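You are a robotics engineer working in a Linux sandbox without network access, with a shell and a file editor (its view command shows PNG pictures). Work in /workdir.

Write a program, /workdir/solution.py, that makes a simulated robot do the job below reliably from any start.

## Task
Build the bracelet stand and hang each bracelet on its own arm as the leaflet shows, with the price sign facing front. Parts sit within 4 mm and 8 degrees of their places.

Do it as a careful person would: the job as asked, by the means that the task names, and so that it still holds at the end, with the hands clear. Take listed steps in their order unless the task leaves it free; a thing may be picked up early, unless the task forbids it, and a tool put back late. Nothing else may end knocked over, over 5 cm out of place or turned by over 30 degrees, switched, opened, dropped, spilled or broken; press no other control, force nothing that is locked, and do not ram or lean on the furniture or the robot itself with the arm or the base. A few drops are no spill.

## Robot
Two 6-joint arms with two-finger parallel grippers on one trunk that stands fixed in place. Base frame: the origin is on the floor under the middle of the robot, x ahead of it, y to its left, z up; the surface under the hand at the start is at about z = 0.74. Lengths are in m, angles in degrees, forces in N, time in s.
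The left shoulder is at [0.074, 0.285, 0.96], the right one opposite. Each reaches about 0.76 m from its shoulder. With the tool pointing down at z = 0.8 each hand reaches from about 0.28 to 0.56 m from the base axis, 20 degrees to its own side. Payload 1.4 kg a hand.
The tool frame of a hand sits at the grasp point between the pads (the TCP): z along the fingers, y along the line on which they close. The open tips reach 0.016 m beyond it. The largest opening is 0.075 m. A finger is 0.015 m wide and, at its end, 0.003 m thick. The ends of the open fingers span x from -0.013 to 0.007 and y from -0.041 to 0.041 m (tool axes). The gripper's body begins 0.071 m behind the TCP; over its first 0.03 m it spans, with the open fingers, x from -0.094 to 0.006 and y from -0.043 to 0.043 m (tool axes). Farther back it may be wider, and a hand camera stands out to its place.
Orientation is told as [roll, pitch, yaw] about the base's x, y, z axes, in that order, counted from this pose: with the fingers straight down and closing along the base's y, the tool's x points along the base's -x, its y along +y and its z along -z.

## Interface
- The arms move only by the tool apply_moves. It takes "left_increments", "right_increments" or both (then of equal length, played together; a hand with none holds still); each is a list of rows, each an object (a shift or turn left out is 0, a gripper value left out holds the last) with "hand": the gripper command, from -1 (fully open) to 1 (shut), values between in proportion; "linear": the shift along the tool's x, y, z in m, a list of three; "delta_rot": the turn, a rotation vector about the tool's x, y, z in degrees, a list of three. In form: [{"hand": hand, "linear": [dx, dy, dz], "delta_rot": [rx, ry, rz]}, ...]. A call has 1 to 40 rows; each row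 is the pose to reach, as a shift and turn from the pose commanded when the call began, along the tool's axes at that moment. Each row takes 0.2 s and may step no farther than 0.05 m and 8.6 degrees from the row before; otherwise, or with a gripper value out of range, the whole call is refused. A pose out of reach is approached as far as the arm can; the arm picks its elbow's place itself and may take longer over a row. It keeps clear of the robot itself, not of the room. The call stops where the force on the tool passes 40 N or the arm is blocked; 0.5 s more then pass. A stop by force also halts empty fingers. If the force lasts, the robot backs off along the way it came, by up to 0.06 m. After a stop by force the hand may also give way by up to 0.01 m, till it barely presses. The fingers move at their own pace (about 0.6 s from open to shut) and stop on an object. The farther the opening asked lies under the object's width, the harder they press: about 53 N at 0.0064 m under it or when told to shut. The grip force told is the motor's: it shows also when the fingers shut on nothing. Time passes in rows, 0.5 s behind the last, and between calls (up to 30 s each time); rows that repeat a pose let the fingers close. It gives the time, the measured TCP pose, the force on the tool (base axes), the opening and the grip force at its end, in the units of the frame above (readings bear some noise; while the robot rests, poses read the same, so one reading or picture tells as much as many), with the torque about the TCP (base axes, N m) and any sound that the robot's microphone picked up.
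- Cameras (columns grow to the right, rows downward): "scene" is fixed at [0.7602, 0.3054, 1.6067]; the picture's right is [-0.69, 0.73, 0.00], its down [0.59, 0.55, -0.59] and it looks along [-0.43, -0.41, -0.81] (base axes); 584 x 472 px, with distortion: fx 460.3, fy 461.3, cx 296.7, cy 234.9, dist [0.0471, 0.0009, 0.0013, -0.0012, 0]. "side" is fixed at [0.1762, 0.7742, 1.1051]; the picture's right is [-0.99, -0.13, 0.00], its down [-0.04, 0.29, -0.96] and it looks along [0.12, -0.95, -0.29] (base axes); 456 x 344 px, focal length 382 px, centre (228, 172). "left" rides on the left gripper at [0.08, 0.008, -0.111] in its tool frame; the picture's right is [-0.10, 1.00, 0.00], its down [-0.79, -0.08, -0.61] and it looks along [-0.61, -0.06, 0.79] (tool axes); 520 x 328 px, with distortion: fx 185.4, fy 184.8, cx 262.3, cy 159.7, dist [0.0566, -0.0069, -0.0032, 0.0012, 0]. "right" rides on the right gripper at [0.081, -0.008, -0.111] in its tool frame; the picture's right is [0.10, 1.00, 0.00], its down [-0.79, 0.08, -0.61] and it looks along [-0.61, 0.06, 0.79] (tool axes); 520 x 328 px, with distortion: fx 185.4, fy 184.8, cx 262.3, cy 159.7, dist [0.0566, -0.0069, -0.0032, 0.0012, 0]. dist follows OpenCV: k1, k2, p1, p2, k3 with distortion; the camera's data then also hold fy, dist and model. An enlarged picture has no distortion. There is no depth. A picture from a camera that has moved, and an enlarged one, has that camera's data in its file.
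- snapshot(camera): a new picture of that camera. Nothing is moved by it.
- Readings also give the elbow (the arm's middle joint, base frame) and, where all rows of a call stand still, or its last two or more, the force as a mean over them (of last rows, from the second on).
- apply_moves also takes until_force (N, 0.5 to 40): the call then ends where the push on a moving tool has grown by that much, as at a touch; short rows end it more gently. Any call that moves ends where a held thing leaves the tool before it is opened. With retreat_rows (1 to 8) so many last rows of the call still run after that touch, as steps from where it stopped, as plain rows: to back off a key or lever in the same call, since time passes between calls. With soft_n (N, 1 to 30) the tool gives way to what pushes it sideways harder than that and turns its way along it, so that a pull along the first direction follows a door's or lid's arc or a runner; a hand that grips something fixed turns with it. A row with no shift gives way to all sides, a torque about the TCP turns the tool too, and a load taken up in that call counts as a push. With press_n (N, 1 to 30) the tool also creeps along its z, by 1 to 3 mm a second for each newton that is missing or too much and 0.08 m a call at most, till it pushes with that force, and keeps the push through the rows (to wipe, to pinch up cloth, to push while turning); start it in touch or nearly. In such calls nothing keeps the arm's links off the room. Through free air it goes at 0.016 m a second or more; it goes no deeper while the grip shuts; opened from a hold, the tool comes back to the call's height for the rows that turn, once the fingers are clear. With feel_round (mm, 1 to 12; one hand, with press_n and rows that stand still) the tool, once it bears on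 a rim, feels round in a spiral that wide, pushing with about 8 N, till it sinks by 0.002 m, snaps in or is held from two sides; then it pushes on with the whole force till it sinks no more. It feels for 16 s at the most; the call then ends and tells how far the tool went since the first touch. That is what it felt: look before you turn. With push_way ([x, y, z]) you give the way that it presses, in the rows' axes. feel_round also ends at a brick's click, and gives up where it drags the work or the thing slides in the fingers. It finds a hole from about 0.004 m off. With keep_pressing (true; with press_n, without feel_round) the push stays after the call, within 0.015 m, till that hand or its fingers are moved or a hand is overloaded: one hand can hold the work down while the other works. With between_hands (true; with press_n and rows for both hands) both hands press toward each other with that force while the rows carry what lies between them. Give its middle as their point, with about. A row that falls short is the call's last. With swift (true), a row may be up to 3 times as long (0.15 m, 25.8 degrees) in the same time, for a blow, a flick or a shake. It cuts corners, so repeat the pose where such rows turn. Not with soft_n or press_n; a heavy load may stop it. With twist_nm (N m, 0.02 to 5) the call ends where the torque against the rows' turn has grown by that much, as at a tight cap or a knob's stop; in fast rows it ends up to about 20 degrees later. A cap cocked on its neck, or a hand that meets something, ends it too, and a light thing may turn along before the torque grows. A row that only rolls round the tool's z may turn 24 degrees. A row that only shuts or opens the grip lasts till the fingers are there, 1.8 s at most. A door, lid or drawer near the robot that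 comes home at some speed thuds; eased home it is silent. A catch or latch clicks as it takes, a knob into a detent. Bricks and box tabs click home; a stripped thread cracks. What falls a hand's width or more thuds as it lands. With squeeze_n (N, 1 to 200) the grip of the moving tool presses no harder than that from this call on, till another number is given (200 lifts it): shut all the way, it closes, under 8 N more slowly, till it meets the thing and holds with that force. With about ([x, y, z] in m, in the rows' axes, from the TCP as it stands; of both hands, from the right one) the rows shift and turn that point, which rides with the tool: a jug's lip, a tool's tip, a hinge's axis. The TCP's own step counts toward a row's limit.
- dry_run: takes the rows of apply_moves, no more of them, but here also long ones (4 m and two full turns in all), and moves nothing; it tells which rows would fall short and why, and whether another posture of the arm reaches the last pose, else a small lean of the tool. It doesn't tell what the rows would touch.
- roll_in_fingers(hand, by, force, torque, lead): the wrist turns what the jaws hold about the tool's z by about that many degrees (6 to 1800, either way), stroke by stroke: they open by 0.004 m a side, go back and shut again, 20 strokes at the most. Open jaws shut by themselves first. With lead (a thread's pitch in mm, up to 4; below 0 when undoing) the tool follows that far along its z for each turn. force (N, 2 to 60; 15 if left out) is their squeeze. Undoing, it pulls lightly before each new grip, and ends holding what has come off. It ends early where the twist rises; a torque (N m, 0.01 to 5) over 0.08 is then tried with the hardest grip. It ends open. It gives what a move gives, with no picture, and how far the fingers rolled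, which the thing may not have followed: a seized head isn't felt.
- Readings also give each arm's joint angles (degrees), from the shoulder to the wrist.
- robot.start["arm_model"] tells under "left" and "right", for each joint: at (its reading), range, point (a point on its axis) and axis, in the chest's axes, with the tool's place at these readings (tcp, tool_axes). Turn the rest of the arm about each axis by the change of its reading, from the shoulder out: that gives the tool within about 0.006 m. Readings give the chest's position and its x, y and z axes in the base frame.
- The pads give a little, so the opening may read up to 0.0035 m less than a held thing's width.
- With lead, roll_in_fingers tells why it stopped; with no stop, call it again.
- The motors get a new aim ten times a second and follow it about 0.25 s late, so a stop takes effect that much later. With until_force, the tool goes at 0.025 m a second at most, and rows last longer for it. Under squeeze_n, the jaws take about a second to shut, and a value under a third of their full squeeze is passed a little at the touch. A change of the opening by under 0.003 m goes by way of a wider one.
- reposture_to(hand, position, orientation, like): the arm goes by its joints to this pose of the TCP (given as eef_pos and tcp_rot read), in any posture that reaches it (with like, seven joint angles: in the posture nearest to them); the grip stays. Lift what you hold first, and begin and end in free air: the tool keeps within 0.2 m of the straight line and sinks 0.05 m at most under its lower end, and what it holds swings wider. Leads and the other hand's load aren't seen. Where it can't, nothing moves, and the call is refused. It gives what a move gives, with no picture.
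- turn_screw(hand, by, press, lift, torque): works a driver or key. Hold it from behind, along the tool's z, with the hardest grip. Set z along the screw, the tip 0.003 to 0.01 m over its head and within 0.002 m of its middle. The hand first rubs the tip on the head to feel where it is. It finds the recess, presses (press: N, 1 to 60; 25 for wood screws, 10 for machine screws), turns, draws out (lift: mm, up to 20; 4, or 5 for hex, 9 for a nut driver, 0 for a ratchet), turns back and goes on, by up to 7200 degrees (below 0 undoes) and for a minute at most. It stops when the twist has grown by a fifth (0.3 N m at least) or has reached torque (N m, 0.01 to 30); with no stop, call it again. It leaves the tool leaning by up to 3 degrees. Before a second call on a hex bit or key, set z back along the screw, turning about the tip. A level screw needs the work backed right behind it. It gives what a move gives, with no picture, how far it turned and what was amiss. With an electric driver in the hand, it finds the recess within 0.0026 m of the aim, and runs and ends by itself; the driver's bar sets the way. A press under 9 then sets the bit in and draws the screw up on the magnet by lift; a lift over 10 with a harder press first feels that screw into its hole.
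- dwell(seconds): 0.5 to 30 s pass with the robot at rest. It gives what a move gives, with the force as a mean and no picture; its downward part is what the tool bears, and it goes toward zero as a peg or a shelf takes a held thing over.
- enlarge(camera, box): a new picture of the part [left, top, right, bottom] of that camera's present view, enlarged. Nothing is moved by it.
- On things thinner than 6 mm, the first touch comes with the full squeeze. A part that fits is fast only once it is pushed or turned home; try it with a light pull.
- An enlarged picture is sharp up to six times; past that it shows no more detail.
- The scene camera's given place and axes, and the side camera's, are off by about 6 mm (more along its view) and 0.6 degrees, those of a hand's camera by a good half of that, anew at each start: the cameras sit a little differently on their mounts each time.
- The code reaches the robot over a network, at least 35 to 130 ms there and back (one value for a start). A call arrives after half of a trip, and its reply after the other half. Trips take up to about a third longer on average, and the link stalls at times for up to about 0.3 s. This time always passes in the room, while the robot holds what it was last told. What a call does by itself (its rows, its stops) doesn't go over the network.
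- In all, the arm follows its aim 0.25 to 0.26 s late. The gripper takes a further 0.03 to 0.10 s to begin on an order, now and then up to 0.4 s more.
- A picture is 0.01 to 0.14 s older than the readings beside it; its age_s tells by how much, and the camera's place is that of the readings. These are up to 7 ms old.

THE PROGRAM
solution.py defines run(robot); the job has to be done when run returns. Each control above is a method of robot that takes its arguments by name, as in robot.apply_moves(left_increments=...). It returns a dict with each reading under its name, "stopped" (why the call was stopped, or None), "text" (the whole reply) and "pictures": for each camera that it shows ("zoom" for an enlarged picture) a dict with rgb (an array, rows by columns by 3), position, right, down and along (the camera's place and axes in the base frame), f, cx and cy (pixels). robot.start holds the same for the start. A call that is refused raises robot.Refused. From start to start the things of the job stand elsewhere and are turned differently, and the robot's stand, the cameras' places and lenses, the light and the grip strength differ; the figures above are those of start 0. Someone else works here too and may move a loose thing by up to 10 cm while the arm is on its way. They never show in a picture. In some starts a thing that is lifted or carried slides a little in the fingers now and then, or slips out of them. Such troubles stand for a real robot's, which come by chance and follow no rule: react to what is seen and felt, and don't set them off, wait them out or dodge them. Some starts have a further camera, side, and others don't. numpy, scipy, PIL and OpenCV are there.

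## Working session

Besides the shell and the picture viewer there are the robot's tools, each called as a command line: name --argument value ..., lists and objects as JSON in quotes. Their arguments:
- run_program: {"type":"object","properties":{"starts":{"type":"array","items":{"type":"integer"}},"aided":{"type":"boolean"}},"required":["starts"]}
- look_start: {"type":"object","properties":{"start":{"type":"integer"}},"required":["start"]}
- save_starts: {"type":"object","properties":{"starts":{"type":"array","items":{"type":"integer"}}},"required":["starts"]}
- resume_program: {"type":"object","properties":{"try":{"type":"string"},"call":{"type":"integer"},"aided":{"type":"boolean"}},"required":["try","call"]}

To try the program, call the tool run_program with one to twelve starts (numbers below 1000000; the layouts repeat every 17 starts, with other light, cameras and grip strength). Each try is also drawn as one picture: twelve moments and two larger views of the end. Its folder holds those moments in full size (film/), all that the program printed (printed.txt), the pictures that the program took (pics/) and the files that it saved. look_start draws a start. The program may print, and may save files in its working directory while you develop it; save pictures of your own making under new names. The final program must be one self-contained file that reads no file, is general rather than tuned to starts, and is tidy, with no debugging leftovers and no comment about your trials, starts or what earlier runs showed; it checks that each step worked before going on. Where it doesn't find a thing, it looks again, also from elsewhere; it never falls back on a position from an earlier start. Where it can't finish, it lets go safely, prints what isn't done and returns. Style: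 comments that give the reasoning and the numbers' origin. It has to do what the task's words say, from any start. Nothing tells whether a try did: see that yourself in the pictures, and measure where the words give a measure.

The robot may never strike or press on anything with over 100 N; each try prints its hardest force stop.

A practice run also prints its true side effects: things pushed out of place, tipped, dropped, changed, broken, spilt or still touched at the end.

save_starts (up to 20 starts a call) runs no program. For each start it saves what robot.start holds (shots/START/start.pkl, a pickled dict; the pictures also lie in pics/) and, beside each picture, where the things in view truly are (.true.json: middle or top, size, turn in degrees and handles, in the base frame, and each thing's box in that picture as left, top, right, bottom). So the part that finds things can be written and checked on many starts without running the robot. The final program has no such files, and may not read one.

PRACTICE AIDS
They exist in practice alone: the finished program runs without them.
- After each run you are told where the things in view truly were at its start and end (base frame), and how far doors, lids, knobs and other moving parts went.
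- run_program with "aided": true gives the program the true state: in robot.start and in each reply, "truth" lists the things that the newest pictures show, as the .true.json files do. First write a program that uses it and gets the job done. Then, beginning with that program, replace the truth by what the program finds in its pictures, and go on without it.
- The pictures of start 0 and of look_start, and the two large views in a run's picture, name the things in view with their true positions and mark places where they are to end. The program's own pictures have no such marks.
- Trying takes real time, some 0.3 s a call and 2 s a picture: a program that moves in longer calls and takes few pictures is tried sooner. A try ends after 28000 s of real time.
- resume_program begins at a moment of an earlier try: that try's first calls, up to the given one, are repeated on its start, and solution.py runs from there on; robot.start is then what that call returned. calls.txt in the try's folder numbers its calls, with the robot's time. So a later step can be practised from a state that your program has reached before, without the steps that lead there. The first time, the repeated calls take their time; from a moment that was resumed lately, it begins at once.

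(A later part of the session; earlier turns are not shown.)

```bash
cd /workdir; cat src/c_world.py src/d_finding.py
```

```text
# ------------------------------------------------------------------------------------ what is where

class Node:
    """A pose that the filter estimates, relative to a parent node or to the robot's base."""

    def __init__(self, world, local, covariance, parent=None):
        self.world, self.local, self.parent = world, local, parent
        self.index = world.enter(self, covariance)

    @property
    def pose(self):
        return self.local if self.parent is None else self.parent.pose @ self.local

    def jacobian(self):
        """How the state's errors move this node, as a twist in the base frame."""
        J = self.world.zeros() if self.parent is None else self.parent.jacobian()
        J[:, self.index] += adjoint(self.pose)
        return J

    def correct(self, step):
        self.local = self.local @ from_twist(step[self.index])

    def loosen(self, covariance):
        self.world.P[self.index, self.index] += covariance

    def attach(self, parent):
        """Lets the node ride on another parent from now on, keeping all that is known of its pose."""
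        pose, J = self.pose, self.jacobian()
        if parent is not None:
            J -= parent.jacobian()
        self.world.replace(self.index, adjoint(inv(pose)) @ J)
        self.parent, self.local = parent, pose if parent is None else inv(parent.pose) @ pose

    def reframe(self, turn):
        """Counts the pose in a frame so turned, which a symmetric shape allows."""
        J = self.world.zeros()
        J[:, self.index] = adjoint(inv(turn))
        self.world.replace(self.index, J)
        self.local = self.local @ turn

    def put(self, local, covariance, parent=None):
        """Forgets the pose and starts anew from this one."""
        self.world.replace(self.index, self.world.zeros())
        self.parent, self.local = parent, local
        self.loosen(covariance)

    def relative(self, other):
        """Jacobian of this node's pose against another's, in this node's axes."""
        return adjoint(inv(self.pose)) @ (self.jacobian() - other.jacobian())


class Body(Node):
    """A thing of the scene. give is the covariance of the shift that a nudge or a slip might cause."""
    # A body whose place is not known is kept far overhead, out of sight and out of the way.
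    NOWHERE = at(z=10)

    def __init__(self, world, kind, local=NOWHERE):
        super().__init__(world, local, spread(0, 0))
        self.kind, self.shape, self.give, self.fallen = kind, SHAPES[kind], spread(0, 0), False
        world.bodies.append(self)

    @property
    def lost(self):
        return self.pose[2, 3] > 5

    @property
    def bears(self):
        return any(b.parent is self for b in self.world.bodies)

    @property
    def root(self):
        return self.parent.root if isinstance(self.parent, Body) else self

    @property
    def obstacle(self):
        """Shape and pose to keep clear of. The least touch turns a bracelet that hangs, so it counts as thicker."""
        return SHAPES["halo"] if self.kind in BRACELETS and isinstance(self.parent, Body) else self.shape, self.pose

    def reframe(self, turn):
        super().reframe(turn)
        self.give = adjoint(inv(turn)) @ self.give @ adjoint(inv(turn)).T

    def put(self, local, covariance, parent=None):
        super().put(local, covariance, parent)
        self.give = covariance

    def forget(self):
        self.put(self.NOWHERE, spread(0, 0))


class Fingertip:
    """A finger as a thing to be seen: matching it ties the hand's camera to the pads."""
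    shape, kind = SHAPES["fingertip"], "fingertip"

    def __init__(self, arm, sign):
        self.arm, self.sign = arm, sign

    @property
    def pose(self):
        return self.arm.pose @ np.diag([1.0, self.sign, 1, 1]) @ at(y=self.arm.opening / 2)

    def relative(self, other):
        mirror = np.diag([1.0, self.sign, 1, self.sign, 1, self.sign])
        frame = self.arm.pose @ at(y=self.sign * self.arm.opening / 2)
        return mirror @ adjoint(inv(frame)) @ (self.arm.jacobian() - other.jacobian())


class Arm:
    """An arm as the filter sees it: true joint = reading + constant bias + wander - slack."""
    # In degrees, from pictures of a fixed thing in many postures: two standard deviations, how far a motor
    # can turn before its link follows, and how much of that slack is left after a move.
    BIAS = np.array([0.7, 1.3, 1.0, 2.0, 1.5, 2.5])
    WANDER = np.array([0.2, 0.25, 0.25, 0.35, 0.3, 0.25])
    FREE_PLAY = np.array([0.16, 0.06, 0.08, 0.1, 0.16, 0.16])
    BACKLASH = np.array([0.09, 0, 0, 0, 0.055, 0.07])

    def __init__(self, world, name, reading):
        self.world, self.name, self.side = world, name, SIDES[name]
        self.bias, self.wander, self.slack = np.zeros((3, 6))
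        self.index = world.enter(self, np.diag(np.radians(np.r_[self.BIAS, self.WANDER]) ** 2))
        self.wander_index = slice(self.index.start + 6, self.index.stop)
        self.q = self.seen_q = inverse(self.side, self.read_pose(reading))
        self.read(reading)
        self.held = None

    def read_pose(self, reading):
        roll, pitch, yaw = reading[self.name + "_tcp_rot"]
        return at(*reading[self.name + "_eef_pos"]) @ rz(yaw) @ ry(pitch) @ rx(roll) @ DOWN

    def read(self, reading):
        q = inverse(self.side, self.read_pose(reading))
        if not np.isnan(q).any():
            self.slack, self.q = np.clip(self.slack + q - self.q, -self.FREE_PLAY, self.FREE_PLAY), q
        self.opening = reading[self.name + "_grip_width"]
        self.grip_force = reading[self.name + "_grip_force"]
        self.wrench = np.r_[reading[self.name + "_wrist_force"], reading[self.name + "_moment"]]
        self.pose = forward(self.side, self.angles)

    def age(self):
        """Forgets as much of the wander as the arm's travel since the last picture warrants."""
        keep = np.exp(-0.5 * (norm(self.q - self.seen_q) / 30) ** 2)
        fresh = self.WANDER ** 2 * (1 - keep ** 2) + np.minimum(abs(self.q - self.seen_q) / 3, 0.04) ** 2
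        P, i = self.world.P, self.wander_index
        P[i] *= keep
        P[:, i] *= keep
        P[i, i] += np.diag(fresh + 0.004 ** 2) * np.radians(1) ** 2
        self.wander, self.seen_q = self.wander * keep, self.q
        self.pose = forward(self.side, self.angles)

    def loosen(self, share):
        self.world.P[self.wander_index, self.wander_index] += np.diag(np.radians(self.WANDER) ** 2) * share

    def jacobian(self):
        J = self.world.zeros()
        J[:, self.index] = np.tile(jacobian(self.side, self.angles), 2)
        return J

    def correct(self, step):
        step = np.degrees(step[self.index])
        self.bias, self.wander = self.bias + step[:6], self.wander + step[6:]
        self.pose = forward(self.side, self.angles)

    @property
    def angles(self):
        return self.q + self.bias + self.wander - self.slack

    def balls(self):
        return arm_balls(self.side, self.angles, self.opening)


def camera_pose(picture):
    T = at(*picture["position"])
    u, _, v = np.linalg.svd(np.array([picture["right"], picture["down"], picture["along"]]).T)
    T[:3, :3] = u @ v
    return T


class World:
    """The Kalman filter over all nodes."""
    SIZE = 480

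    def __init__(self, robot):
        self.robot, start = robot, robot.start
        self.P, self.owners = np.zeros((self.SIZE, self.SIZE)), [None] * self.SIZE
        # ground lists the places (x, y) at which things stood at first; between them there is table for sure.
        self.bodies, self.views, self.ground = [], [], []
        self.arms = [Hand(self, name, start) for name in SIDES]
        self.cameras, self.lenses = {}, start["pictures"]
        # The mounts' errors are those that the robot's description gives, largest along the view.
        for name, arm in zip((*SIDES, "scene"), (*self.arms, None)):
            picture = start["pictures"][name]
            self.cameras[name] = (
                Node(self, camera_pose(picture), spread([0.006, 0.006, 0.012], 0.6)) if arm is None else
                Node(self, inv(arm.read_pose(start)) @ camera_pose(picture), spread([0.003, 0.003, 0.005], 0.4), arm))

    def call(self, control, **arguments):
        try:
            reply = getattr(self.robot, control)(**arguments)
        except self.robot.Refused as refusal:
            raise Trouble(f"{control} was refused: {refusal}") from refusal
        for arm in self.arms:
            if arm.name + "_eef_pos" in reply:
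                arm.read(reply)
        return reply

    def zeros(self):
        return np.zeros((6, self.SIZE))

    def enter(self, owner, covariance):
        n = len(covariance)
        first = next(i for i in range(0, self.SIZE, 6) if not any(self.owners[i:i + n]))
        index = slice(first, first + n)
        self.owners[index] = [owner] * n
        self.P[index, index] = covariance
        return index

    def remove(self, node):
        for body in self.bodies:
            if body.parent is node:
                body.attach(node.parent)
        for group in (self.bodies, self.views):
            if node in group:
                group.remove(node)
        self.replace(node.index, self.zeros())
        self.owners[node.index] = [None] * 6

    def replace(self, index, J):
        """Makes the errors at index equal to J times the present errors."""
        rows = J @ self.P
        self.P[index], self.P[:, index] = rows, rows.T
        self.P[index, index] = rows @ J.T

    def update(self, A, S, solution, H):
        """Takes in a fit of the quantities A @ state, which had the prior S and gained the information H."""
        PA = self.P @ A.T
        step = PA @ np.linalg.solve(S, solution)
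        self.P -= PA @ np.linalg.solve(np.eye(len(S)) + H @ S, H) @ PA.T
        self.P = (self.P + self.P.T) / 2
        for owner in dict.fromkeys(self.owners):
            if owner is not None:
                owner.correct(step)

    def constrain(self, node, other, local, covariance):
        """Takes in that a node has about this pose in the frame of another."""
        A = node.relative(other)
        S, H = A @ self.P @ A.T + 1e-14 * np.eye(6), np.linalg.inv(covariance)
        miss = to_twist(inv(node.pose) @ other.pose @ local)
        self.update(A, S, S @ np.linalg.solve(S + covariance, miss), H)

    def snapshot(self):
        return self.P.copy(), [(owner, dict(vars(owner))) for owner in dict.fromkeys(self.owners) if owner]

    def restore(self, snapshot):
        self.P = snapshot[0].copy()
        for owner, state in snapshot[1]:
            vars(owner).update(state)

    def doubt(self, node, other):
        """Covariance of a node's pose against another's."""
        A = node.relative(other)
        return A @ self.P @ A.T


# ------------------------------------------------------------------------------------------ pictures

class View(Node):
    """An undistorted picture. Taken off its camera, it stays in the filter and serves for things found later."""

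    def __init__(self, world, name, picture):
        for arm in world.arms:
            arm.age()
        camera = world.cameras[name]
        super().__init__(world, EYE, spread(0.0001, 0.015), camera)
        self.name, self.matched = name, {}
        self.rgb, self.f = np.ascontiguousarray(picture["rgb"]), picture["f"]
        self.centre = np.array([picture["cx"], picture["cy"]])
        self.size = np.array(self.rgb.shape[1::-1])
        self.changed = np.zeros(self.rgb.shape[:2], np.uint8)
        # The arms as they stood, in the camera's frame; another arm's place is known less well.
        to_camera, self.blinds, balls = inv(self.pose), [], []
        for arm in world.arms:
            own = camera.parent is arm
            self.blinds += [(SHAPES["finger"], to_camera @ Fingertip(arm, sign).pose, 0.0012 if own else 0.003)
                            for sign in (1, -1)] + [(SHAPES["palm"], to_camera @ arm.pose, 0.003)]
            if not own:
                balls.append(np.c_[apply(to_camera, arm.balls()), RADII][:PALM.start + 7])
        self.blinds.append((SHAPES["trunk"], to_camera, 0.006))
        self.balls = np.vstack(balls)
        world.views.append(self)

    def pixels(self, points):
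        return points[..., :2] / np.maximum(points[..., 2:], 1e-3) * self.f + self.centre

    def shows(self, points, things, robot=True):
        """Whether points in the camera's frame are in the picture, with no (shape, pose, grow) before them."""
        u = self.pixels(points)
        index = np.flatnonzero((points[:, 2] > 0.02) & (u > 3).all(1) & (u < self.size - 4).all(1))
        if robot:
            index = index[~behind_balls(points[index], np.zeros(3), self.balls[:, :3], self.balls[:, 3])]
        for shape, T, grow in things + self.blinds * robot:
            back = inv(T)
            index = index[~shape.hides(apply(back, points[index]), back[:3, 3], grow)]
        shown = np.zeros(len(points), bool)
        shown[index] = True
        return shown

    def trace(self, shape, T, things, robot=True):
        """Points 4 pixels apart on a shape's visible edges: in its frame, in the picture, and their normals."""
        edges = shape.outline(inv(T)[:3, 3])
        seen = apply(T, edges)
        depths = np.maximum(seen[:, :2, 2], 0.03).prod(1)
        lengths = norm(np.cross(seen[:, 0], seen[:, 1]), axis=1) / depths * self.f / 4
        ends = np.cumsum(lengths)
        marks = np.arange(0.5, lengths.sum())
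        i = np.searchsorted(ends, marks)
        points = edges[i, 1] + ((ends[i] - marks) / lengths[i])[:, None] * (edges[i, 0] - edges[i, 1])
        shown = self.shows(apply(T, points), things + [(shape, T, -2e-4)], robot)
        points, i = points[shown], i[shown]
        u = self.pixels(apply(T, points))
        along = self.pixels(apply(T, points + 1e-3 * (edges[i, 1] - edges[i, 0]))) - u
        normals = along[:, ::-1] * [-1, 1] / (norm(along, axis=1)[:, None] + 1e-12)
        outward = (normals * (u - self.pixels(seen[i, 2]))).sum(1, keepdims=True) > 0
        return points, u, np.where(outward, normals, -normals)

    def edges_near(self, u, normals, reach, dark):
        """Offsets and weights of the five strongest edges along each normal; if dark, only out of black."""
        steps = np.arange(-reach - 2, reach + 2.1, 0.5)
        across = u[:, None] + steps[:, None] * normals[:, None]
        along = (normals[:, ::-1] * [-1, 1])[:, None]
        profile = sum(cv2.remap(self.rgb, (across + k * along).astype(np.float32), None, cv2.INTER_LINEAR,
                                borderMode=cv2.BORDER_REPLICATE).astype(np.float32) for k in (-1.3, 0, 1.3))
        profile = np.log(profile / 3 + 20)
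        slope = 2 * gaussian_filter1d(profile, 1.4, axis=1, order=1, mode="nearest")
        g = norm(slope, axis=2)
        if dark:
            g *= (slope.sum(2) > 0) & (np.roll(profile[..., 0], 6, 1) < np.log(125))
        peaks = np.where((g[:, 1:-1] > g[:, :-2]) & (g[:, 1:-1] >= g[:, 2:]), g[:, 1:-1], 0)
< truncated lines 340-451 >
...f.weakest

    @property
    def score(self):
        return self.quality @ self.length / (self.length.sum() + 4)

    def moved(self, k):
        return self.poses[k] @ from_twist(self.x[7 * k:7 * k + 6])

    def slopes(self, T, points, normals):
        """Pixels of the points, and how a twist and a widening move them along their normals."""
        c = apply(T, points)
        g = (np.c_[normals, -(normals * c[:, :2]).sum(1) / c[:, 2]] * self.view.f / c[:, 2:]) @ T[:3, :3]
        return self.view.pixels(c), np.c_[g, np.cross(points, g), np.ones(len(g))]

    def sweep(self, narrow):
        """Finds the edges near the present outlines and settles on them, from coarse to fine."""
        view, found = self.view, {}
        things = [(b.shape, self.moved(k), -2e-4) for k, b in enumerate(self.bodies)]
        for k, body in enumerate(self.bodies):
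            T, block, tip = things[k][1], slice(7 * k, 7 * k + 7), isinstance(body, Fingertip)
            points, u, normals = view.trace(body.shape, T, self.others + things[:k] + things[k + 1:], not tip)
            keep = points[:, 2] > -0.012 if tip else np.ones(len(points), bool)
            self.length[k], self.support[k], self.weakest[k] = keep.sum(), 0, 0
            if keep.sum() >= 8:
                points, u, normals = points[keep], u[keep], normals[keep]
                J = self.slopes(T, points, normals)[1]
                sigma = np.clip(narrow * np.sqrt(((J @ self.S[block, block]) * J).sum(1).mean()), 1.0, 14)
                found[k] = (points, u, normals, sigma, *view.edges_near(u, normals, int(2.5 * sigma) + 1, tip))
                self.blur = max(self.blur, sigma)
        for share in np.linspace(1, 0, 6):
            self.H, pull = 0 * self.S, np.zeros(len(self.S))
            for k, (points, u, normals, sigma, offsets, weights) in found.items():
                block, width = slice(7 * k, 7 * k + 7), max(0.7, 1.3 * sigma * 0.35 ** (1 - share))
                now, J = self.slopes(self.moved(k), points, normals)
                misses = offsets - (((now - u) * normals).sum(1) + self.x[7 * k + 6])[:, None]
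                w = weights * np.exp(-0.5 * (misses / width) ** 2)
                total = w.sum(1)
                trust = total / (total + 0.3)
                if not share:
                    self.rate(k, J[:, :6], trust > 0.35)
                # Neighbouring points err alike, so each counts as less sharp than it is.
                Jw = J.T * trust / (1.5 * width) ** 2
                self.H[block, block], pull[block] = Jw @ J, Jw @ ((w * misses).sum(1) / (total + 1e-9))
            self.x = self.x + np.linalg.solve(self.H + self.prior, pull - self.prior @ self.x)

    def rate(self, k, J, on):
        # Two points' worth of trust is given to every motion, so that one which barely shows doesn't count.
        scale = self.view.f / norm(apply(self.poses[k], [self.bodies[k].shape.middle]))
        floor = 2 * np.diag(np.repeat([scale, scale * self.bodies[k].shape.radius], 3) ** 2)
        self.support[k] = on.mean()
        self.weakest[k] = eigh(J[on].T @ J[on] + floor, J.T @ J + floor, eigvals_only=True)[0]

    def commit(self):
        self.view.world.update(self.A, self.S, self.x, self.H)
        self.view.matched = {**self.view.matched, **dict(zip(self.bodies, zip(self.support, self.weakest, self.length)))}


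# ------------------------------------------------------------------------------------- finding things

GRID = 0.004
WORK_AREA = (0.08, 0.96, -0.86, 0.66)
FIXTURES = ("leaflet", "carton")


class Evidence:
    """How well some views agree that a place holds a paint that no known thing accounts for."""

    def __init__(self, views, area, without=None):
        self.xs, self.ys = np.arange(*area[:2], GRID), np.arange(*area[2:], GRID)
        self.views, self.layers, self.images = views, {}, {}
        self.slim = without is not None and without.shape.draw is not None
        self.covers = [[(b, v.covers(b)) for b in v.world.bodies if b is not without] for v in views]

    def sees(self, point):
        """In how many of the views a point is not hidden."""
        return sum(v.shows(apply(inv(v.pose), [point]), [(b.shape, inv(v.pose) @ b.pose, 0.002) for b, _ in covers])[0]
                   for v, covers in zip(self.views, self.covers))

    def image(self, k, paint):
        """Three channels: the paint's likelihood times the pixel's weight, that weight, and the paint that is new."""
        if (k, paint) not in self.images:
            view = self.views[k]
            p = view.paints[paint]
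            weight = cv2.resize(view.clear[0].astype(np.uint8) * 255, None, fx=3, fy=3, interpolation=cv2.INTER_NEAREST)
            weight = np.pad(weight, (0, 2))[:p.shape[0], :p.shape[1]]
            new = np.minimum(view.changed, weight)
            for body, mask in self.covers[k]:
                alike = any(s.paint == paint for s in body.shape.solids)
                weight[mask] = 0 if alike else np.minimum(weight[mask], p[mask])
                if body.shape.draw:
                    new[mask] = 0
            self.images[k, paint] = np.dstack([cv2.multiply(p, weight, scale=1 / 255), weight, cv2.multiply(p, new, scale=1 / 255)])
        return self.images[k, paint]

    def layer(self, paint, z):
        z = round(z / 0.005) * 0.005
        if (paint, z) not in self.layers:
            total = np.zeros((len(self.ys), len(self.xs), 3), np.float32)
            cells = np.array([[GRID, 0, self.xs[0]], [0, GRID, self.ys[0]], [0, 0, z], [0, 0, 1]])
            for k, view in enumerate(self.views):
                to_camera = inv(view.pose)[:3] @ cells
                lens = np.array([[view.f, 0, view.centre[0]], [0, view.f, view.centre[1]], [0, 0, 1]])
                seen = cv2.warpPerspective(self.image(k, paint), lens @ to_camera, total.shape[1::-1],
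                                           flags=cv2.INTER_LINEAR | cv2.WARP_INVERSE_MAP)
                depth = to_camera[2, 0] * np.arange(len(self.xs)) + to_camera[2, 1] * np.arange(len(self.ys))[:, None]
                total += seen * (depth + to_camera[2, 2] > 0.03)[..., None]
            layer = total[..., 0] / (total[..., 1] + 180) + total[..., 2] / 255
            # No part is 5 cm thick, so a broad patch of its colour is wall or floor.
            self.layers[paint, z] = cv2.morphologyEx(layer, cv2.MORPH_TOPHAT, np.ones((13, 13))) if self.slim else layer
        return self.layers[paint, z]

    def score(self, shape, pose):
        places = apply(pose, [p for _, p in shape.spots])
        i = np.clip(np.searchsorted(self.xs, places[:, 0] - GRID / 2), 0, len(self.xs) - 1)
        j = np.clip(np.searchsorted(self.ys, places[:, 1] - GRID / 2), 0, len(self.ys) - 1)
        return np.mean([self.layer(paint, z)[row, column]
                        for (paint, _), z, row, column in zip(shape.spots, places[:, 2], j, i)])

    def candidates(self, shape, rest, count, swing=180):
        """The best (score, pose) for a shape in a resting pose, over all places and headings."""
        spots = apply(rest, [p for _, p in shape.spots])
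        pad = int(abs(spots[:, :2]).max() * 1.5 / GRID) + 1
        layers = [np.pad(self.layer(paint, z), pad) for (paint, _), z in zip(shape.spots, spots[:, 2])]
        rows, columns = len(self.ys), len(self.xs)
        best, heading = np.zeros((rows, columns)), np.zeros((rows, columns))
        for yaw in np.arange(-swing, swing, np.clip(2 * GRID / shape.radius * 57, 4, 12) // 2 * 2):
            steps = pad + np.round(apply(rz(yaw), spots)[:, :2] / GRID).astype(int)
            score = sum(layer[j:j + rows, i:i + columns] for layer, (i, j) in zip(layers, steps)) / len(layers)
            heading[score > best] = yaw
            best = np.maximum(best, score)
        peaks = np.argwhere((best == maximum_filter(best, max(7, int(shape.radius / GRID / 3)))) & (best > 0.15))
        found = [(best[j, i], at(self.xs[i], self.ys[j]) @ rz(heading[j, i]) @ rest) for j, i in peaks]
        return sorted(found, key=lambda c: -c[0])[:count]


def resting(pose, shift, degrees, rock=0.2):
    """Covariance, in its own axes, of a thing that lies on a level surface."""
    A = adjoint(inv(at(*pose[:3, 3])) @ pose)
    return A.T @ spread([shift, shift, 0.0003], [rock, rock, degrees]) @ A


def in_sight(view, body):
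    """Roughly how many pixels of the body's outline a view could show."""
    spots = apply(inv(view.pose) @ body.pose, [p for _, p in body.shape.spots])
    return view.shows(spots, []).mean() * body.shape.radius * view.f / norm(spots.mean(0))


def confirm(body, views, most=5, tries=4, unseen=0):
    """Fits a body in the views that show it best.

    Gives the share of its outlines that lie on edges, which tends to unseen where little of it shows.
    """
    ranked = sorted(((in_sight(v, body), v) for v in views if body not in v.matched), key=lambda r: -r[0])
    found, total = 0, 8 + 22 * unseen
    for size, view in ranked[:most]:
        if size > 3:
            match = Match(view, [body], tries)
            found, total = found + match.support[0] * match.length[0], total + match.length[0]
            if match.support[0] > 0.6:
                match.commit()
    return (found + 30 * unseen) / total


def walled_in(body):
    """Whether a body would stand within a bracelet holder, whose many edges suit almost any outline."""
    middle, slots = apply(body.pose, [body.shape.middle]), [b for b in body.world.bodies if b.kind == "slot"]
    return body.kind not in BRACELETS and any(b.shape.distance(apply(inv(b.pose), middle))[0] < 0.015 for b in slots)


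def best_guess(body, views, guesses, most=4, tries=4):
    """Puts the body at the best of some (colour score, pose, covariance, parent); gives its edge support."""
    world = body.world
    before, best = world.snapshot(), (0, 0, None)
    for colour, *guess in guesses:
        if colour + 1 > best[0]:
            body.put(*guess)
            for view in views:
                view.matched = {b: m for b, m in view.matched.items() if b is not body}
            support = confirm(body, views, most, tries)
            if colour + support > best[0] and not walled_in(body):
                best = colour + support, support, world.snapshot()
            world.restore(before)
    if best[2] is not None:
        world.restore(best[2])
    return best[1]


def guesses_for(body, evidence, anyhow):
    """Likely places of a body, best first: (colour score, pose, covariance, parent).

    Unless anyhow, it is taken to stand as it was laid out.
    """
    kind, shape, guesses = body.kind, body.shape, []
    others = [b for b in body.world.bodies if b is not body]
    if kind in FIXTURES:
        # These face the robot from behind the stand. They have the wall's and the table's colours, so only edges tell.
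        nearest = max(b.pose[0, 3] + 0.13 for b in others if b.kind == "base")
        return [(score / 3, pose, spread([0.015, 0.03, 0.0003], [0.2, 0.2, 4]), None)
                for score, pose in evidence.candidates(shape, at(z=TABLE), 40, 16) if pose[0, 3] > nearest][:10]
    for rack in (b for b in others if b.kind == "rack"):
        for seat in RACK_SEATS.get(kind, ()):
            if all(gap(b.pose, rack.pose @ seat)[0] > 0.01 for b in others):
                # The sign has play in its slot, and the cone may face any way.
                guesses.append((evidence.score(shape, rack.pose @ seat) + 0.25, seat,
                                spread(0.0005, [2.0 if kind == "sign" else 0.4, 0.4, 0.7]), rack))
    slabs = [b for b in others if b.kind in ("base", "rack")]

    def possible(pose, level, tilt):
        middle = apply(pose, [shape.middle])[0]
        if tilt:
            props = [(b.shape, b.pose) for b in others]
            borne = abs(clearance(apply(pose, shape.balls[:, :3])[None], shape.balls[:, 3], props, 0)[0] + 0.003) < 0.01
        else:
            borne = (level > TABLE) == any(b.shape.distance(apply(inv(b.pose), [[*middle[:2], TABLE + 0.01]])) < 0 for b in slabs)
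        # The leaflet's pictures and the wall behind it are full of look-alikes.
        behind = any(x > -0.005 and abs(y) < 0.3 for b in others if b.kind == "leaflet" and not b.lost
                     for x, y, _ in apply(inv(b.pose), [middle]))
        views = evidence.sees(middle) + anyhow
        return borne and (shape.draw is None or (anyhow or middle[0] > 0.17) and middle[0] < 0.8 and not behind and views > 1)

    # What has fallen may also lean on something.
    rests = [(rest, 0) for rest in shape.rests[:None if anyhow else 1]]
    rests += [(ry(tilt) @ shape.rests[-1], tilt) for tilt in (-10, -22, -40) if body.fallen]
    for level in (TABLE, TABLE + 0.025)[:1 + anyhow]:
        for rest, tilt in rests:
            rest = at(z=level - bool(tilt) * apply(rest, shape.corners)[:, 2].min()) @ rest
            found = (c for c in evidence.candidates(shape, rest, 80) if possible(c[1], level, tilt))
            for score, pose in islice(found, {"base": 1, "rack": 3}.get(kind, 2 if tilt else 8)):
                middle = apply(pose, [shape.middle])[0]
                # Colours alone tell neither an end from the other nor the turn of so slim a thing as a post.
                upright = kind in POSTS and abs(pose[2, 2]) > 0.9
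                for yaw in (0, 30, 60) if upright else (0, 180) if kind in ("base", "rack") else (0,):
                    turned = at(*middle) @ rz(yaw) @ at(*-middle) @ pose
                    covariance = resting(turned, 0.003 + shape.radius / 16, 12 if upright else 4)
                    if kind in BRACELETS:
                        covariance += spread(0.0007, [2, 6, 0])
                    if tilt:
                        covariance += spread(0.006, 7)
                    # The rack's ends are told apart by what stands in it.
                    filled = sum(max(evidence.score(SHAPES[part], turned @ seat) for seat in RACK_SEATS[part])
                                 for part in ("tall post", "medium post")) if kind == "rack" else 0
                    guesses.append((score + filled / 2 - 0.08 * bool(tilt), turned, covariance, None))
    return sorted(guesses, key=lambda g: -g[0])[:16]


def guesses_in_hand(part, view):
    """The likeliest ways, as guesses_for gives them, in which a part may have slid and turned in the fingers."""
    n, guesses = 400, []
    slid = at(RANDOM.normal(0, 0.015, n), 0, RANDOM.normal(0, 0.015, n)) @ ry(RANDOM.normal(0, 35, n)) @ part.local
    for T in slid[part.shape.distance(apply(inv(slid), [(0, 0, TIP / 2)])[:, 0]) < 0.003]:
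        spots = apply(inv(view.pose) @ part.parent.pose @ T, [p for _, p in part.shape.spots])
        hits = [view.paints[paint][v, u] / 255 for (paint, _), (u, v), shown
                in zip(part.shape.spots, view.pixels(spots).astype(int), view.shows(spots, [])) if shown]
        guesses.append((sum(hits) / (len(hits) + 4), T, in_hand(T, [0.004, 0.001, 0.004], [2, 6, 2]), part.parent))
    return sorted(guesses, key=lambda g: -g[0])[:12]
```

```bash
cd /workdir; sed -n 336,455p src/c_world.py; cat src/f_looking.py
```

```text
        g = norm(slope, axis=2)
        if dark:
            g *= (slope.sum(2) > 0) & (np.roll(profile[..., 0], 6, 1) < np.log(125))
        peaks = np.where((g[:, 1:-1] > g[:, :-2]) & (g[:, 1:-1] >= g[:, 2:]), g[:, 1:-1], 0)
        rows, i = np.arange(len(g))[:, None], np.argsort(-peaks, 1)[:, :5]
        a, b, c = g[rows, i], g[rows, i + 1], g[rows, i + 2]
        strength = peaks[rows, i] ** 2
        # Wood grain and noise stay under some 5 % a pixel.
        return steps[i + 1] + 0.25 * np.clip((a - c) / (a - 2 * b + c - 1e-9), -2, 2), strength / (strength + 0.06 ** 2)

    @cached_property
    def clear(self):
        """Mask of the pixels that the robot leaves free, and the table's points under every third pixel."""
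        u = np.stack(np.meshgrid(*[np.arange(1, n, 3) for n in self.size]), -1)
        rays = np.c_[(u.reshape(-1, 2) - self.centre) / self.f, np.ones(u.size // 2)]
        points = rays * np.clip((TABLE - self.pose[2, 3]) / np.minimum(rays @ self.pose[2, :3], -1e-3), 0, 2)[:, None]
        return self.shows(points, []).reshape(u.shape[:2]), apply(self.pose, points).reshape(*u.shape[:2], 3)

    @cached_property
    def paints(self):
        """For each paint, how likely each pixel shows it (0 to 255)."""
        free, ground = self.clear
        levels = np.log(cv2.GaussianBlur(self.rgb, (0, 0), 0.6).astype(np.float32) + 8)
        # Most of the work area is bare table, whose colour tells the exposure and the cast.
        work = free & (abs(ground[..., 0] - 0.5) < 0.19) & (abs(ground[..., 1] + 0.05) < 0.6)
        sample = levels[1::3, 1::3][work if work.sum() > 50 else free]
        redness = sample[:, 0] - sample[:, 1]
        yellow = (redness < 0.33) & (sample[:, 1] - sample[:, 2] > 0.17) & (sample[:, 1] > np.median(sample[:, 1]) - 0.1)
        levels -= np.median(sample[yellow] if yellow.sum() > 20 else sample, 0)
        light, red, blue = levels.mean(2), levels[..., 0] - levels[..., 1], levels[..., 2] - levels[..., 1]
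        odds = {}
        for paint, l, r, b, r_slope, b_slope, *sigmas in PAINTS:
            sl, sr, sb = (1.25 * x + 0.006 for x in sigmas)
            d = light - l
            far = (d / sl) ** 2 + ((red - r - r_slope * d) / sr) ** 2 + ((blue - b - b_slope * d) / sb) ** 2
            odds[paint] = odds.get(paint, 0) + (1 + far / 5) ** -4 / (sl * sr * sb)
        total = sum(odds.values()) + 0.3
        return {paint: (255 * p / total).astype(np.uint8) for paint, p in odds.items()}

    def compare(self, earlier):
        """Notes how surely (0 to 255) each pixel has changed since an earlier picture from the same place."""
        now, then = (np.log(cv2.GaussianBlur(rgb, (0, 0), 0.8).astype(np.float32) + 20) for rgb in (self.rgb, earlier))
        # Grain stays under some 5 %.
        self.changed = (255 * np.clip(norm(now - then - np.median(now - then, (0, 1)), axis=2) / 0.1 - 0.5, 0, 1)).astype(np.uint8)

    def covers(self, body):
        """Mask of the pixels that a body covers, a little widened."""
        mask = np.zeros(self.rgb.shape[:2], np.uint8)
        for piece in (p for solid in body.shape.solids for p in solid.pieces):
            corners = apply(inv(self.pose) @ body.pose, piece)
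            if corners[:, 2].min() > 0.02:
                cv2.fillConvexPoly(mask, cv2.convexHull(self.pixels(corners).round().astype(np.int32)), 1)
        return cv2.dilate(mask, np.ones((5, 5), np.uint8)) > 0


# Colours against the table's, as logarithms, measured under many lights: brightness, red over green,
# blue over green, how the last two change with brightness, and the three standard deviations.
PAINTS = [("table", 0.00, 0.00, 0.00, -0.12, 0.20, 0.11, 0.02, 0.04),
          ("wood", -0.84, 0.30, -0.22, -0.18, 0.34, 0.32, 0.04, 0.07),
          ("wood", -0.38, 0.23, -0.05, -0.18, 0.35, 0.17, 0.03, 0.05),
          ("linen", 0.12, -0.08, 0.20, -0.14, 0.19, 0.18, 0.02, 0.03),
          ("tray", -0.44, 0.11, -0.03, -0.17, 0.29, 0.28, 0.03, 0.07),
          ("dark", -0.72, 0.09, 0.14, -0.17, 0.40, 0.25, 0.03, 0.06),
          ("pink", -0.30, 0.32, 0.38, -0.16, 0.21, 0.28, 0.06, 0.11),
          ("orange", -0.65, 0.33, -0.59, -0.16, 0.52, 0.32, 0.05, 0.21),
          ("green", -0.73, -0.59, -0.26, -0.03, 0.34, 0.27, 0.20, 0.07),
          ("blue", -0.73, -0.30, 0.94, -0.16, -0.04, 0.30, 0.12, 0.16),
          ("red", -0.87, 0.78, 0.09, -0.39, 0.31, 0.34, 0.19, 0.12),
          ("black", -1.25, 0.01, 0.17, -0.14, 0.14, 0.40, 0.07, 0.15)]


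class Match:
    """Fits the poses of some bodies to the edges in one view, within what the filter allows.

    Each body has seven unknowns: its twist against the camera, and by how many pixels its outline is
    too wide. The last keeps blur and rounded corners from being read as a change of distance.
    support is the share of each outline that lies on an edge, length its number of points. weakest is
    that share among the points that tell of one motion, for the worst motion: a post that has slid along
    itself still has most of its outline on edges, but not its ends.
    """

    def __init__(self, view, bodies, tries=1, enough=0.85):
        world = view.world
        self.view, self.bodies = view, bodies
        to_camera = inv(view.pose)
        self.poses = [to_camera @ b.pose for b in bodies]
        self.others = [(b.shape, to_camera @ b.pose, 0.0015) for b in world.bodies if b not in bodies]
        self.A = np.vstack([np.vstack([b.relative(view), np.zeros(world.SIZE)]) for b in bodies])
        # No shape is true to better than some 0.1 mm (a finger's slopes to some degrees), and no picture
        # to better than a part of a pixel.
        noise = []
        for body, T in zip(bodies, self.poses):
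            pixel = norm(T[:3, 3]) / view.f
            shift = 1e-4 + 0.3 * pixel
            tilt = 0.04 if isinstance(body, Fingertip) else shift / body.shape.radius
            noise += [shift] * 3 + [tilt] * 3 + [0.3 + 1.2e-4 / pixel]
        self.S = self.A @ world.P @ self.A.T + np.diag(noise) ** 2
        self.prior = np.linalg.inv(self.S)
        best = None
        # A fit from afar may catch on the wrong edges, so a poor one is tried again from other guesses.
        for attempt in range(tries):
            self.x = np.linalg.cholesky(self.S) @ RANDOM.normal(size=len(self.S)) * (attempt > 0)
            self.support, self.weakest, self.length = np.zeros((3, len(bodies)))
            self.blur = 0
            for narrow in (0.5 if attempt else 1, 0.25, 0):
                self.sweep(narrow)
            merit = self.score - 0.003 * self.x @ self.prior @ self.x
            if best is None or merit > best[0]:
                best = merit, self.x, self.H, self.support, self.weakest, self.length
            if best[0] > enough or self.blur < 1.5:
                break
        _, self.x, self.H, self.support, self.weakest, self.length = best

    @property
    def quality(self):
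        return 0.6 * self.support + 0.4 * self.weakest

    @property
    def score(self):
        return self.quality @ self.length / (self.length.sum() + 4)


# -------------------------------------------------------------------------------------------- looking

def raw_pixels(lens, camera, points):
    """Where points fall in a camera's plain picture, and whether they are within it."""
    c = apply(inv(camera), points)
    flat = c[:, :2] / np.maximum(c[:, 2:], 1e-3)
    k1, k2 = lens.get("dist", (0, 0))[:2]
    r2 = np.minimum((flat ** 2).sum(1, keepdims=True), 3)
    u = flat * (1 + k1 * r2 + k2 * r2 ** 2) * lens["f"] + [lens["cx"], lens["cy"]]
    return u, ((u > 4) & (u < np.array(lens["rgb"].shape[1::-1]) - 5)).all(1)


def unhidden(eye, points, things):
    free = np.ones(len(points), bool)
    for shape, T in things:
        back = inv(T)
        free &= ~shape.hides(apply(back, points), apply(back, [eye])[0], -0.001)
    return free


def share_seen(world, name, points, *without):
    """The share of some points that a camera sees, were it not for the bodies named."""
    camera = world.cameras[name].pose
    things = [(b.shape, b.pose) for b in world.bodies if b not in without]
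    things += [(Balls(arm.balls(), RADII), EYE) for arm in world.arms]
    return np.mean(raw_pixels(world.lenses[name], camera, points)[1] & unhidden(camera[:3, 3], points, things))


def picture(world, name, points=None):
    """A new view of all that a camera sees, or an enlarged one of some points."""
    lens = world.lenses[name]
    size = np.array(lens["rgb"].shape[1::-1])
    low, high = 0 * size, size
    if points is not None:
        u = np.clip(raw_pixels(lens, world.cameras[name].pose, points)[0], 0, size)
        # Enlarging gains detail up to six times.
        span = size * np.clip(((np.ptp(u, axis=0) + 8) / size).max(), 1 / 6, 1)
        low = np.clip((u.max(0) + u.min(0) - span) / 2, 0, size - span)
        high = low + span
    reply = world.call("enlarge", camera=name, box=[int(round(x)) for x in (*low, *high)])
    return View(world, name, reply["pictures"]["zoom"])


def cube(pose, half):
    return apply(pose, np.array(rectangle(2, 2, -1) + rectangle(2, 2, 1)) * half)


def hull_of(body, margin=0.012):
    return cube(body.pose @ at(*body.shape.middle), np.ptp(body.shape.corners, axis=0) / 2 + margin)


def in_hand(local, shift, degrees):
    """Covariance of a held part, in its own axes, from standard deviations in the tool's."""
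    A = adjoint(inv(local))
    return A @ spread(shift, degrees) @ A.T


def neighbours(world, centre, *without):
    near = [(b.shape.distance(apply(inv(b.pose), [centre]))[0], b) for b in world.bodies
            if b.kind not in FIXTURES + ("slot",) and b not in without]
    return [b for distance, b in sorted(near, key=lambda n: n[0])[:6] if distance < 0.1]


def ray(camera, body):
    """The direction in which a body has a camera, in the body's axes."""
    eye = (inv(body.pose) @ camera.pose)[:3, 3]
    return eye / norm(eye)


def edge_on(camera, body):
    """Whether a camera sees a flat part from near its plane, where a shift in that plane goes unnoticed."""
    return abs(ray(camera, body)[1]) < (0.25 if body.kind in BRACELETS else 0.4 if body.kind == "sign" else 0)


def second_fit(view, body, shifted):
    """Matches a body that fits poorly; if shifted, also as if it, what bears it or the looking arm had moved."""
    world = view.world
    # What is joined to it must fit as well. Where that has been seen in its place, only the body can have moved.
    kin = [b for b in world.bodies if b is not body and b.root is body.root and in_sight(view, b) > 3]
    steady = any(view.matched.get(b, (0, 0, 0))[2] > 30 for b in kin)
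    bodies = [body] + [b for b in kin if not steady and b.kind not in BRACELETS][:4]
    tries = 12 if body.kind in BRACELETS else 4
    best = Match(view, bodies, tries)
    for size in (0.3, 1) * (shifted and not (body.kind in BRACELETS and edge_on(view, body))):
        if best.quality[0] < 0.72:
            before, node = world.snapshot(), body
            while isinstance(node, Body) and (node is body or not steady):
                node.loosen(node.give * size ** 2)
                node = node.parent
            for arm in {body.root.parent, view.parent.parent} - {None}:
                arm.loosen(4 * size ** 2)
            match = Match(view, bodies, int(5 * tries * size))
            if (match.quality[0] > max(best.quality[0] + 0.12, 0.72) and match.score > best.score + 0.03
                    and match.length[0] > 0.6 * best.length[0]):
                best = match
            else:
                world.restore(before)
    # A poor match may bear out a place, but not move it far: it may have caught on a neighbour's edge.
    good = best.support[0] > 0.58 and best.weakest[0] > 0.25 and (best.quality[0] > 0.72 or norm(best.x[:3]) < 0.003)
    if good:
        best.commit()
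    return bool(good)


def fit(view, bodies, extras=(), shifted=True):
    """Matches bodies, and extras where they fit. Tells for each body: True, False, or None if it is unseen."""
    verdict, together = dict.fromkeys(bodies), [*bodies, *extras]
    while together:
        match = Match(view, together, 4)
        seen = [b for b, length in zip(together, match.length) if length >= 8]
        good = [b for b, quality in zip(together, match.quality) if quality > (0.8 if b in bodies else 0.7)]
        verdict.update({b: b in good for b, length in zip(together, match.length) if length >= 16 and b in bodies})
        if good == seen:
            match.commit()
            break
        together = good
    return {b: second_fit(view, b, shifted) if seen is False else seen for b, seen in verdict.items()}


def look(world, name, bodies, points, enlarged=True, shifted=True):
    """Takes a picture and matches the bodies named, along with what else stands about the points."""
    view = picture(world, name, points if enlarged else None)
    verdict = fit(view, bodies, neighbours(world, points.mean(0), *bodies), shifted)
    world.remove(view)
    return verdict


def go_and_see(hand, points, *without, across=np.zeros((3, 1)), floor=TABLE):
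    """Brings the hand's camera to where it sees the points, best at right angles to the columns of across."""
    world, n, centre = hand.world, 1500, points.mean(0)
    mount = world.cameras[hand.name].local
    # The upper third of the picture is free of the fingers.
    rays = np.c_[uniform(-0.6, 0.6, n), uniform(-0.6, -0.25, n), np.ones(n)]
    ranges = uniform(0.17, 0.42, n)
    spots = apply(mount, rays / norm(rays, axis=1)[:, None] * ranges[:, None])
    poses = tool(*centre, uniform(-180, 180, n), uniform(0, 80, n)) @ rz(uniform(-100, 100, n)) @ at(*-spots.T)
    q, eyes = inverse(hand.side, poses), (poses @ mount)[:, :3, 3]
    costs = 8 * ranges + norm((q - hand.angles) * hand.LEVER, axis=1) + uniform(0, 0.3, n)
    costs += 3 * norm((eyes - centre) / ranges[:, None] @ across, axis=1)
    order = np.flatnonzero((headroom(q) > 4) & (poses[:, 2, 3] > floor + 0.04))
    order = order[np.argsort(costs[order])][:300]
    obstacles = hand.obstacles()
    things = hand.obstacles(*without)
    order = order[hand.room(q[order], obstacles) > 0.025] if len(order) else order
    for i in sorted(order[:80], key=lambda i: costs[i] - 4 * unhidden(eyes[i], points, things).mean())[:3]:
        try:
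            hand.travel(poses[i])
            return True
        except Trouble:
            pass
    return False
```

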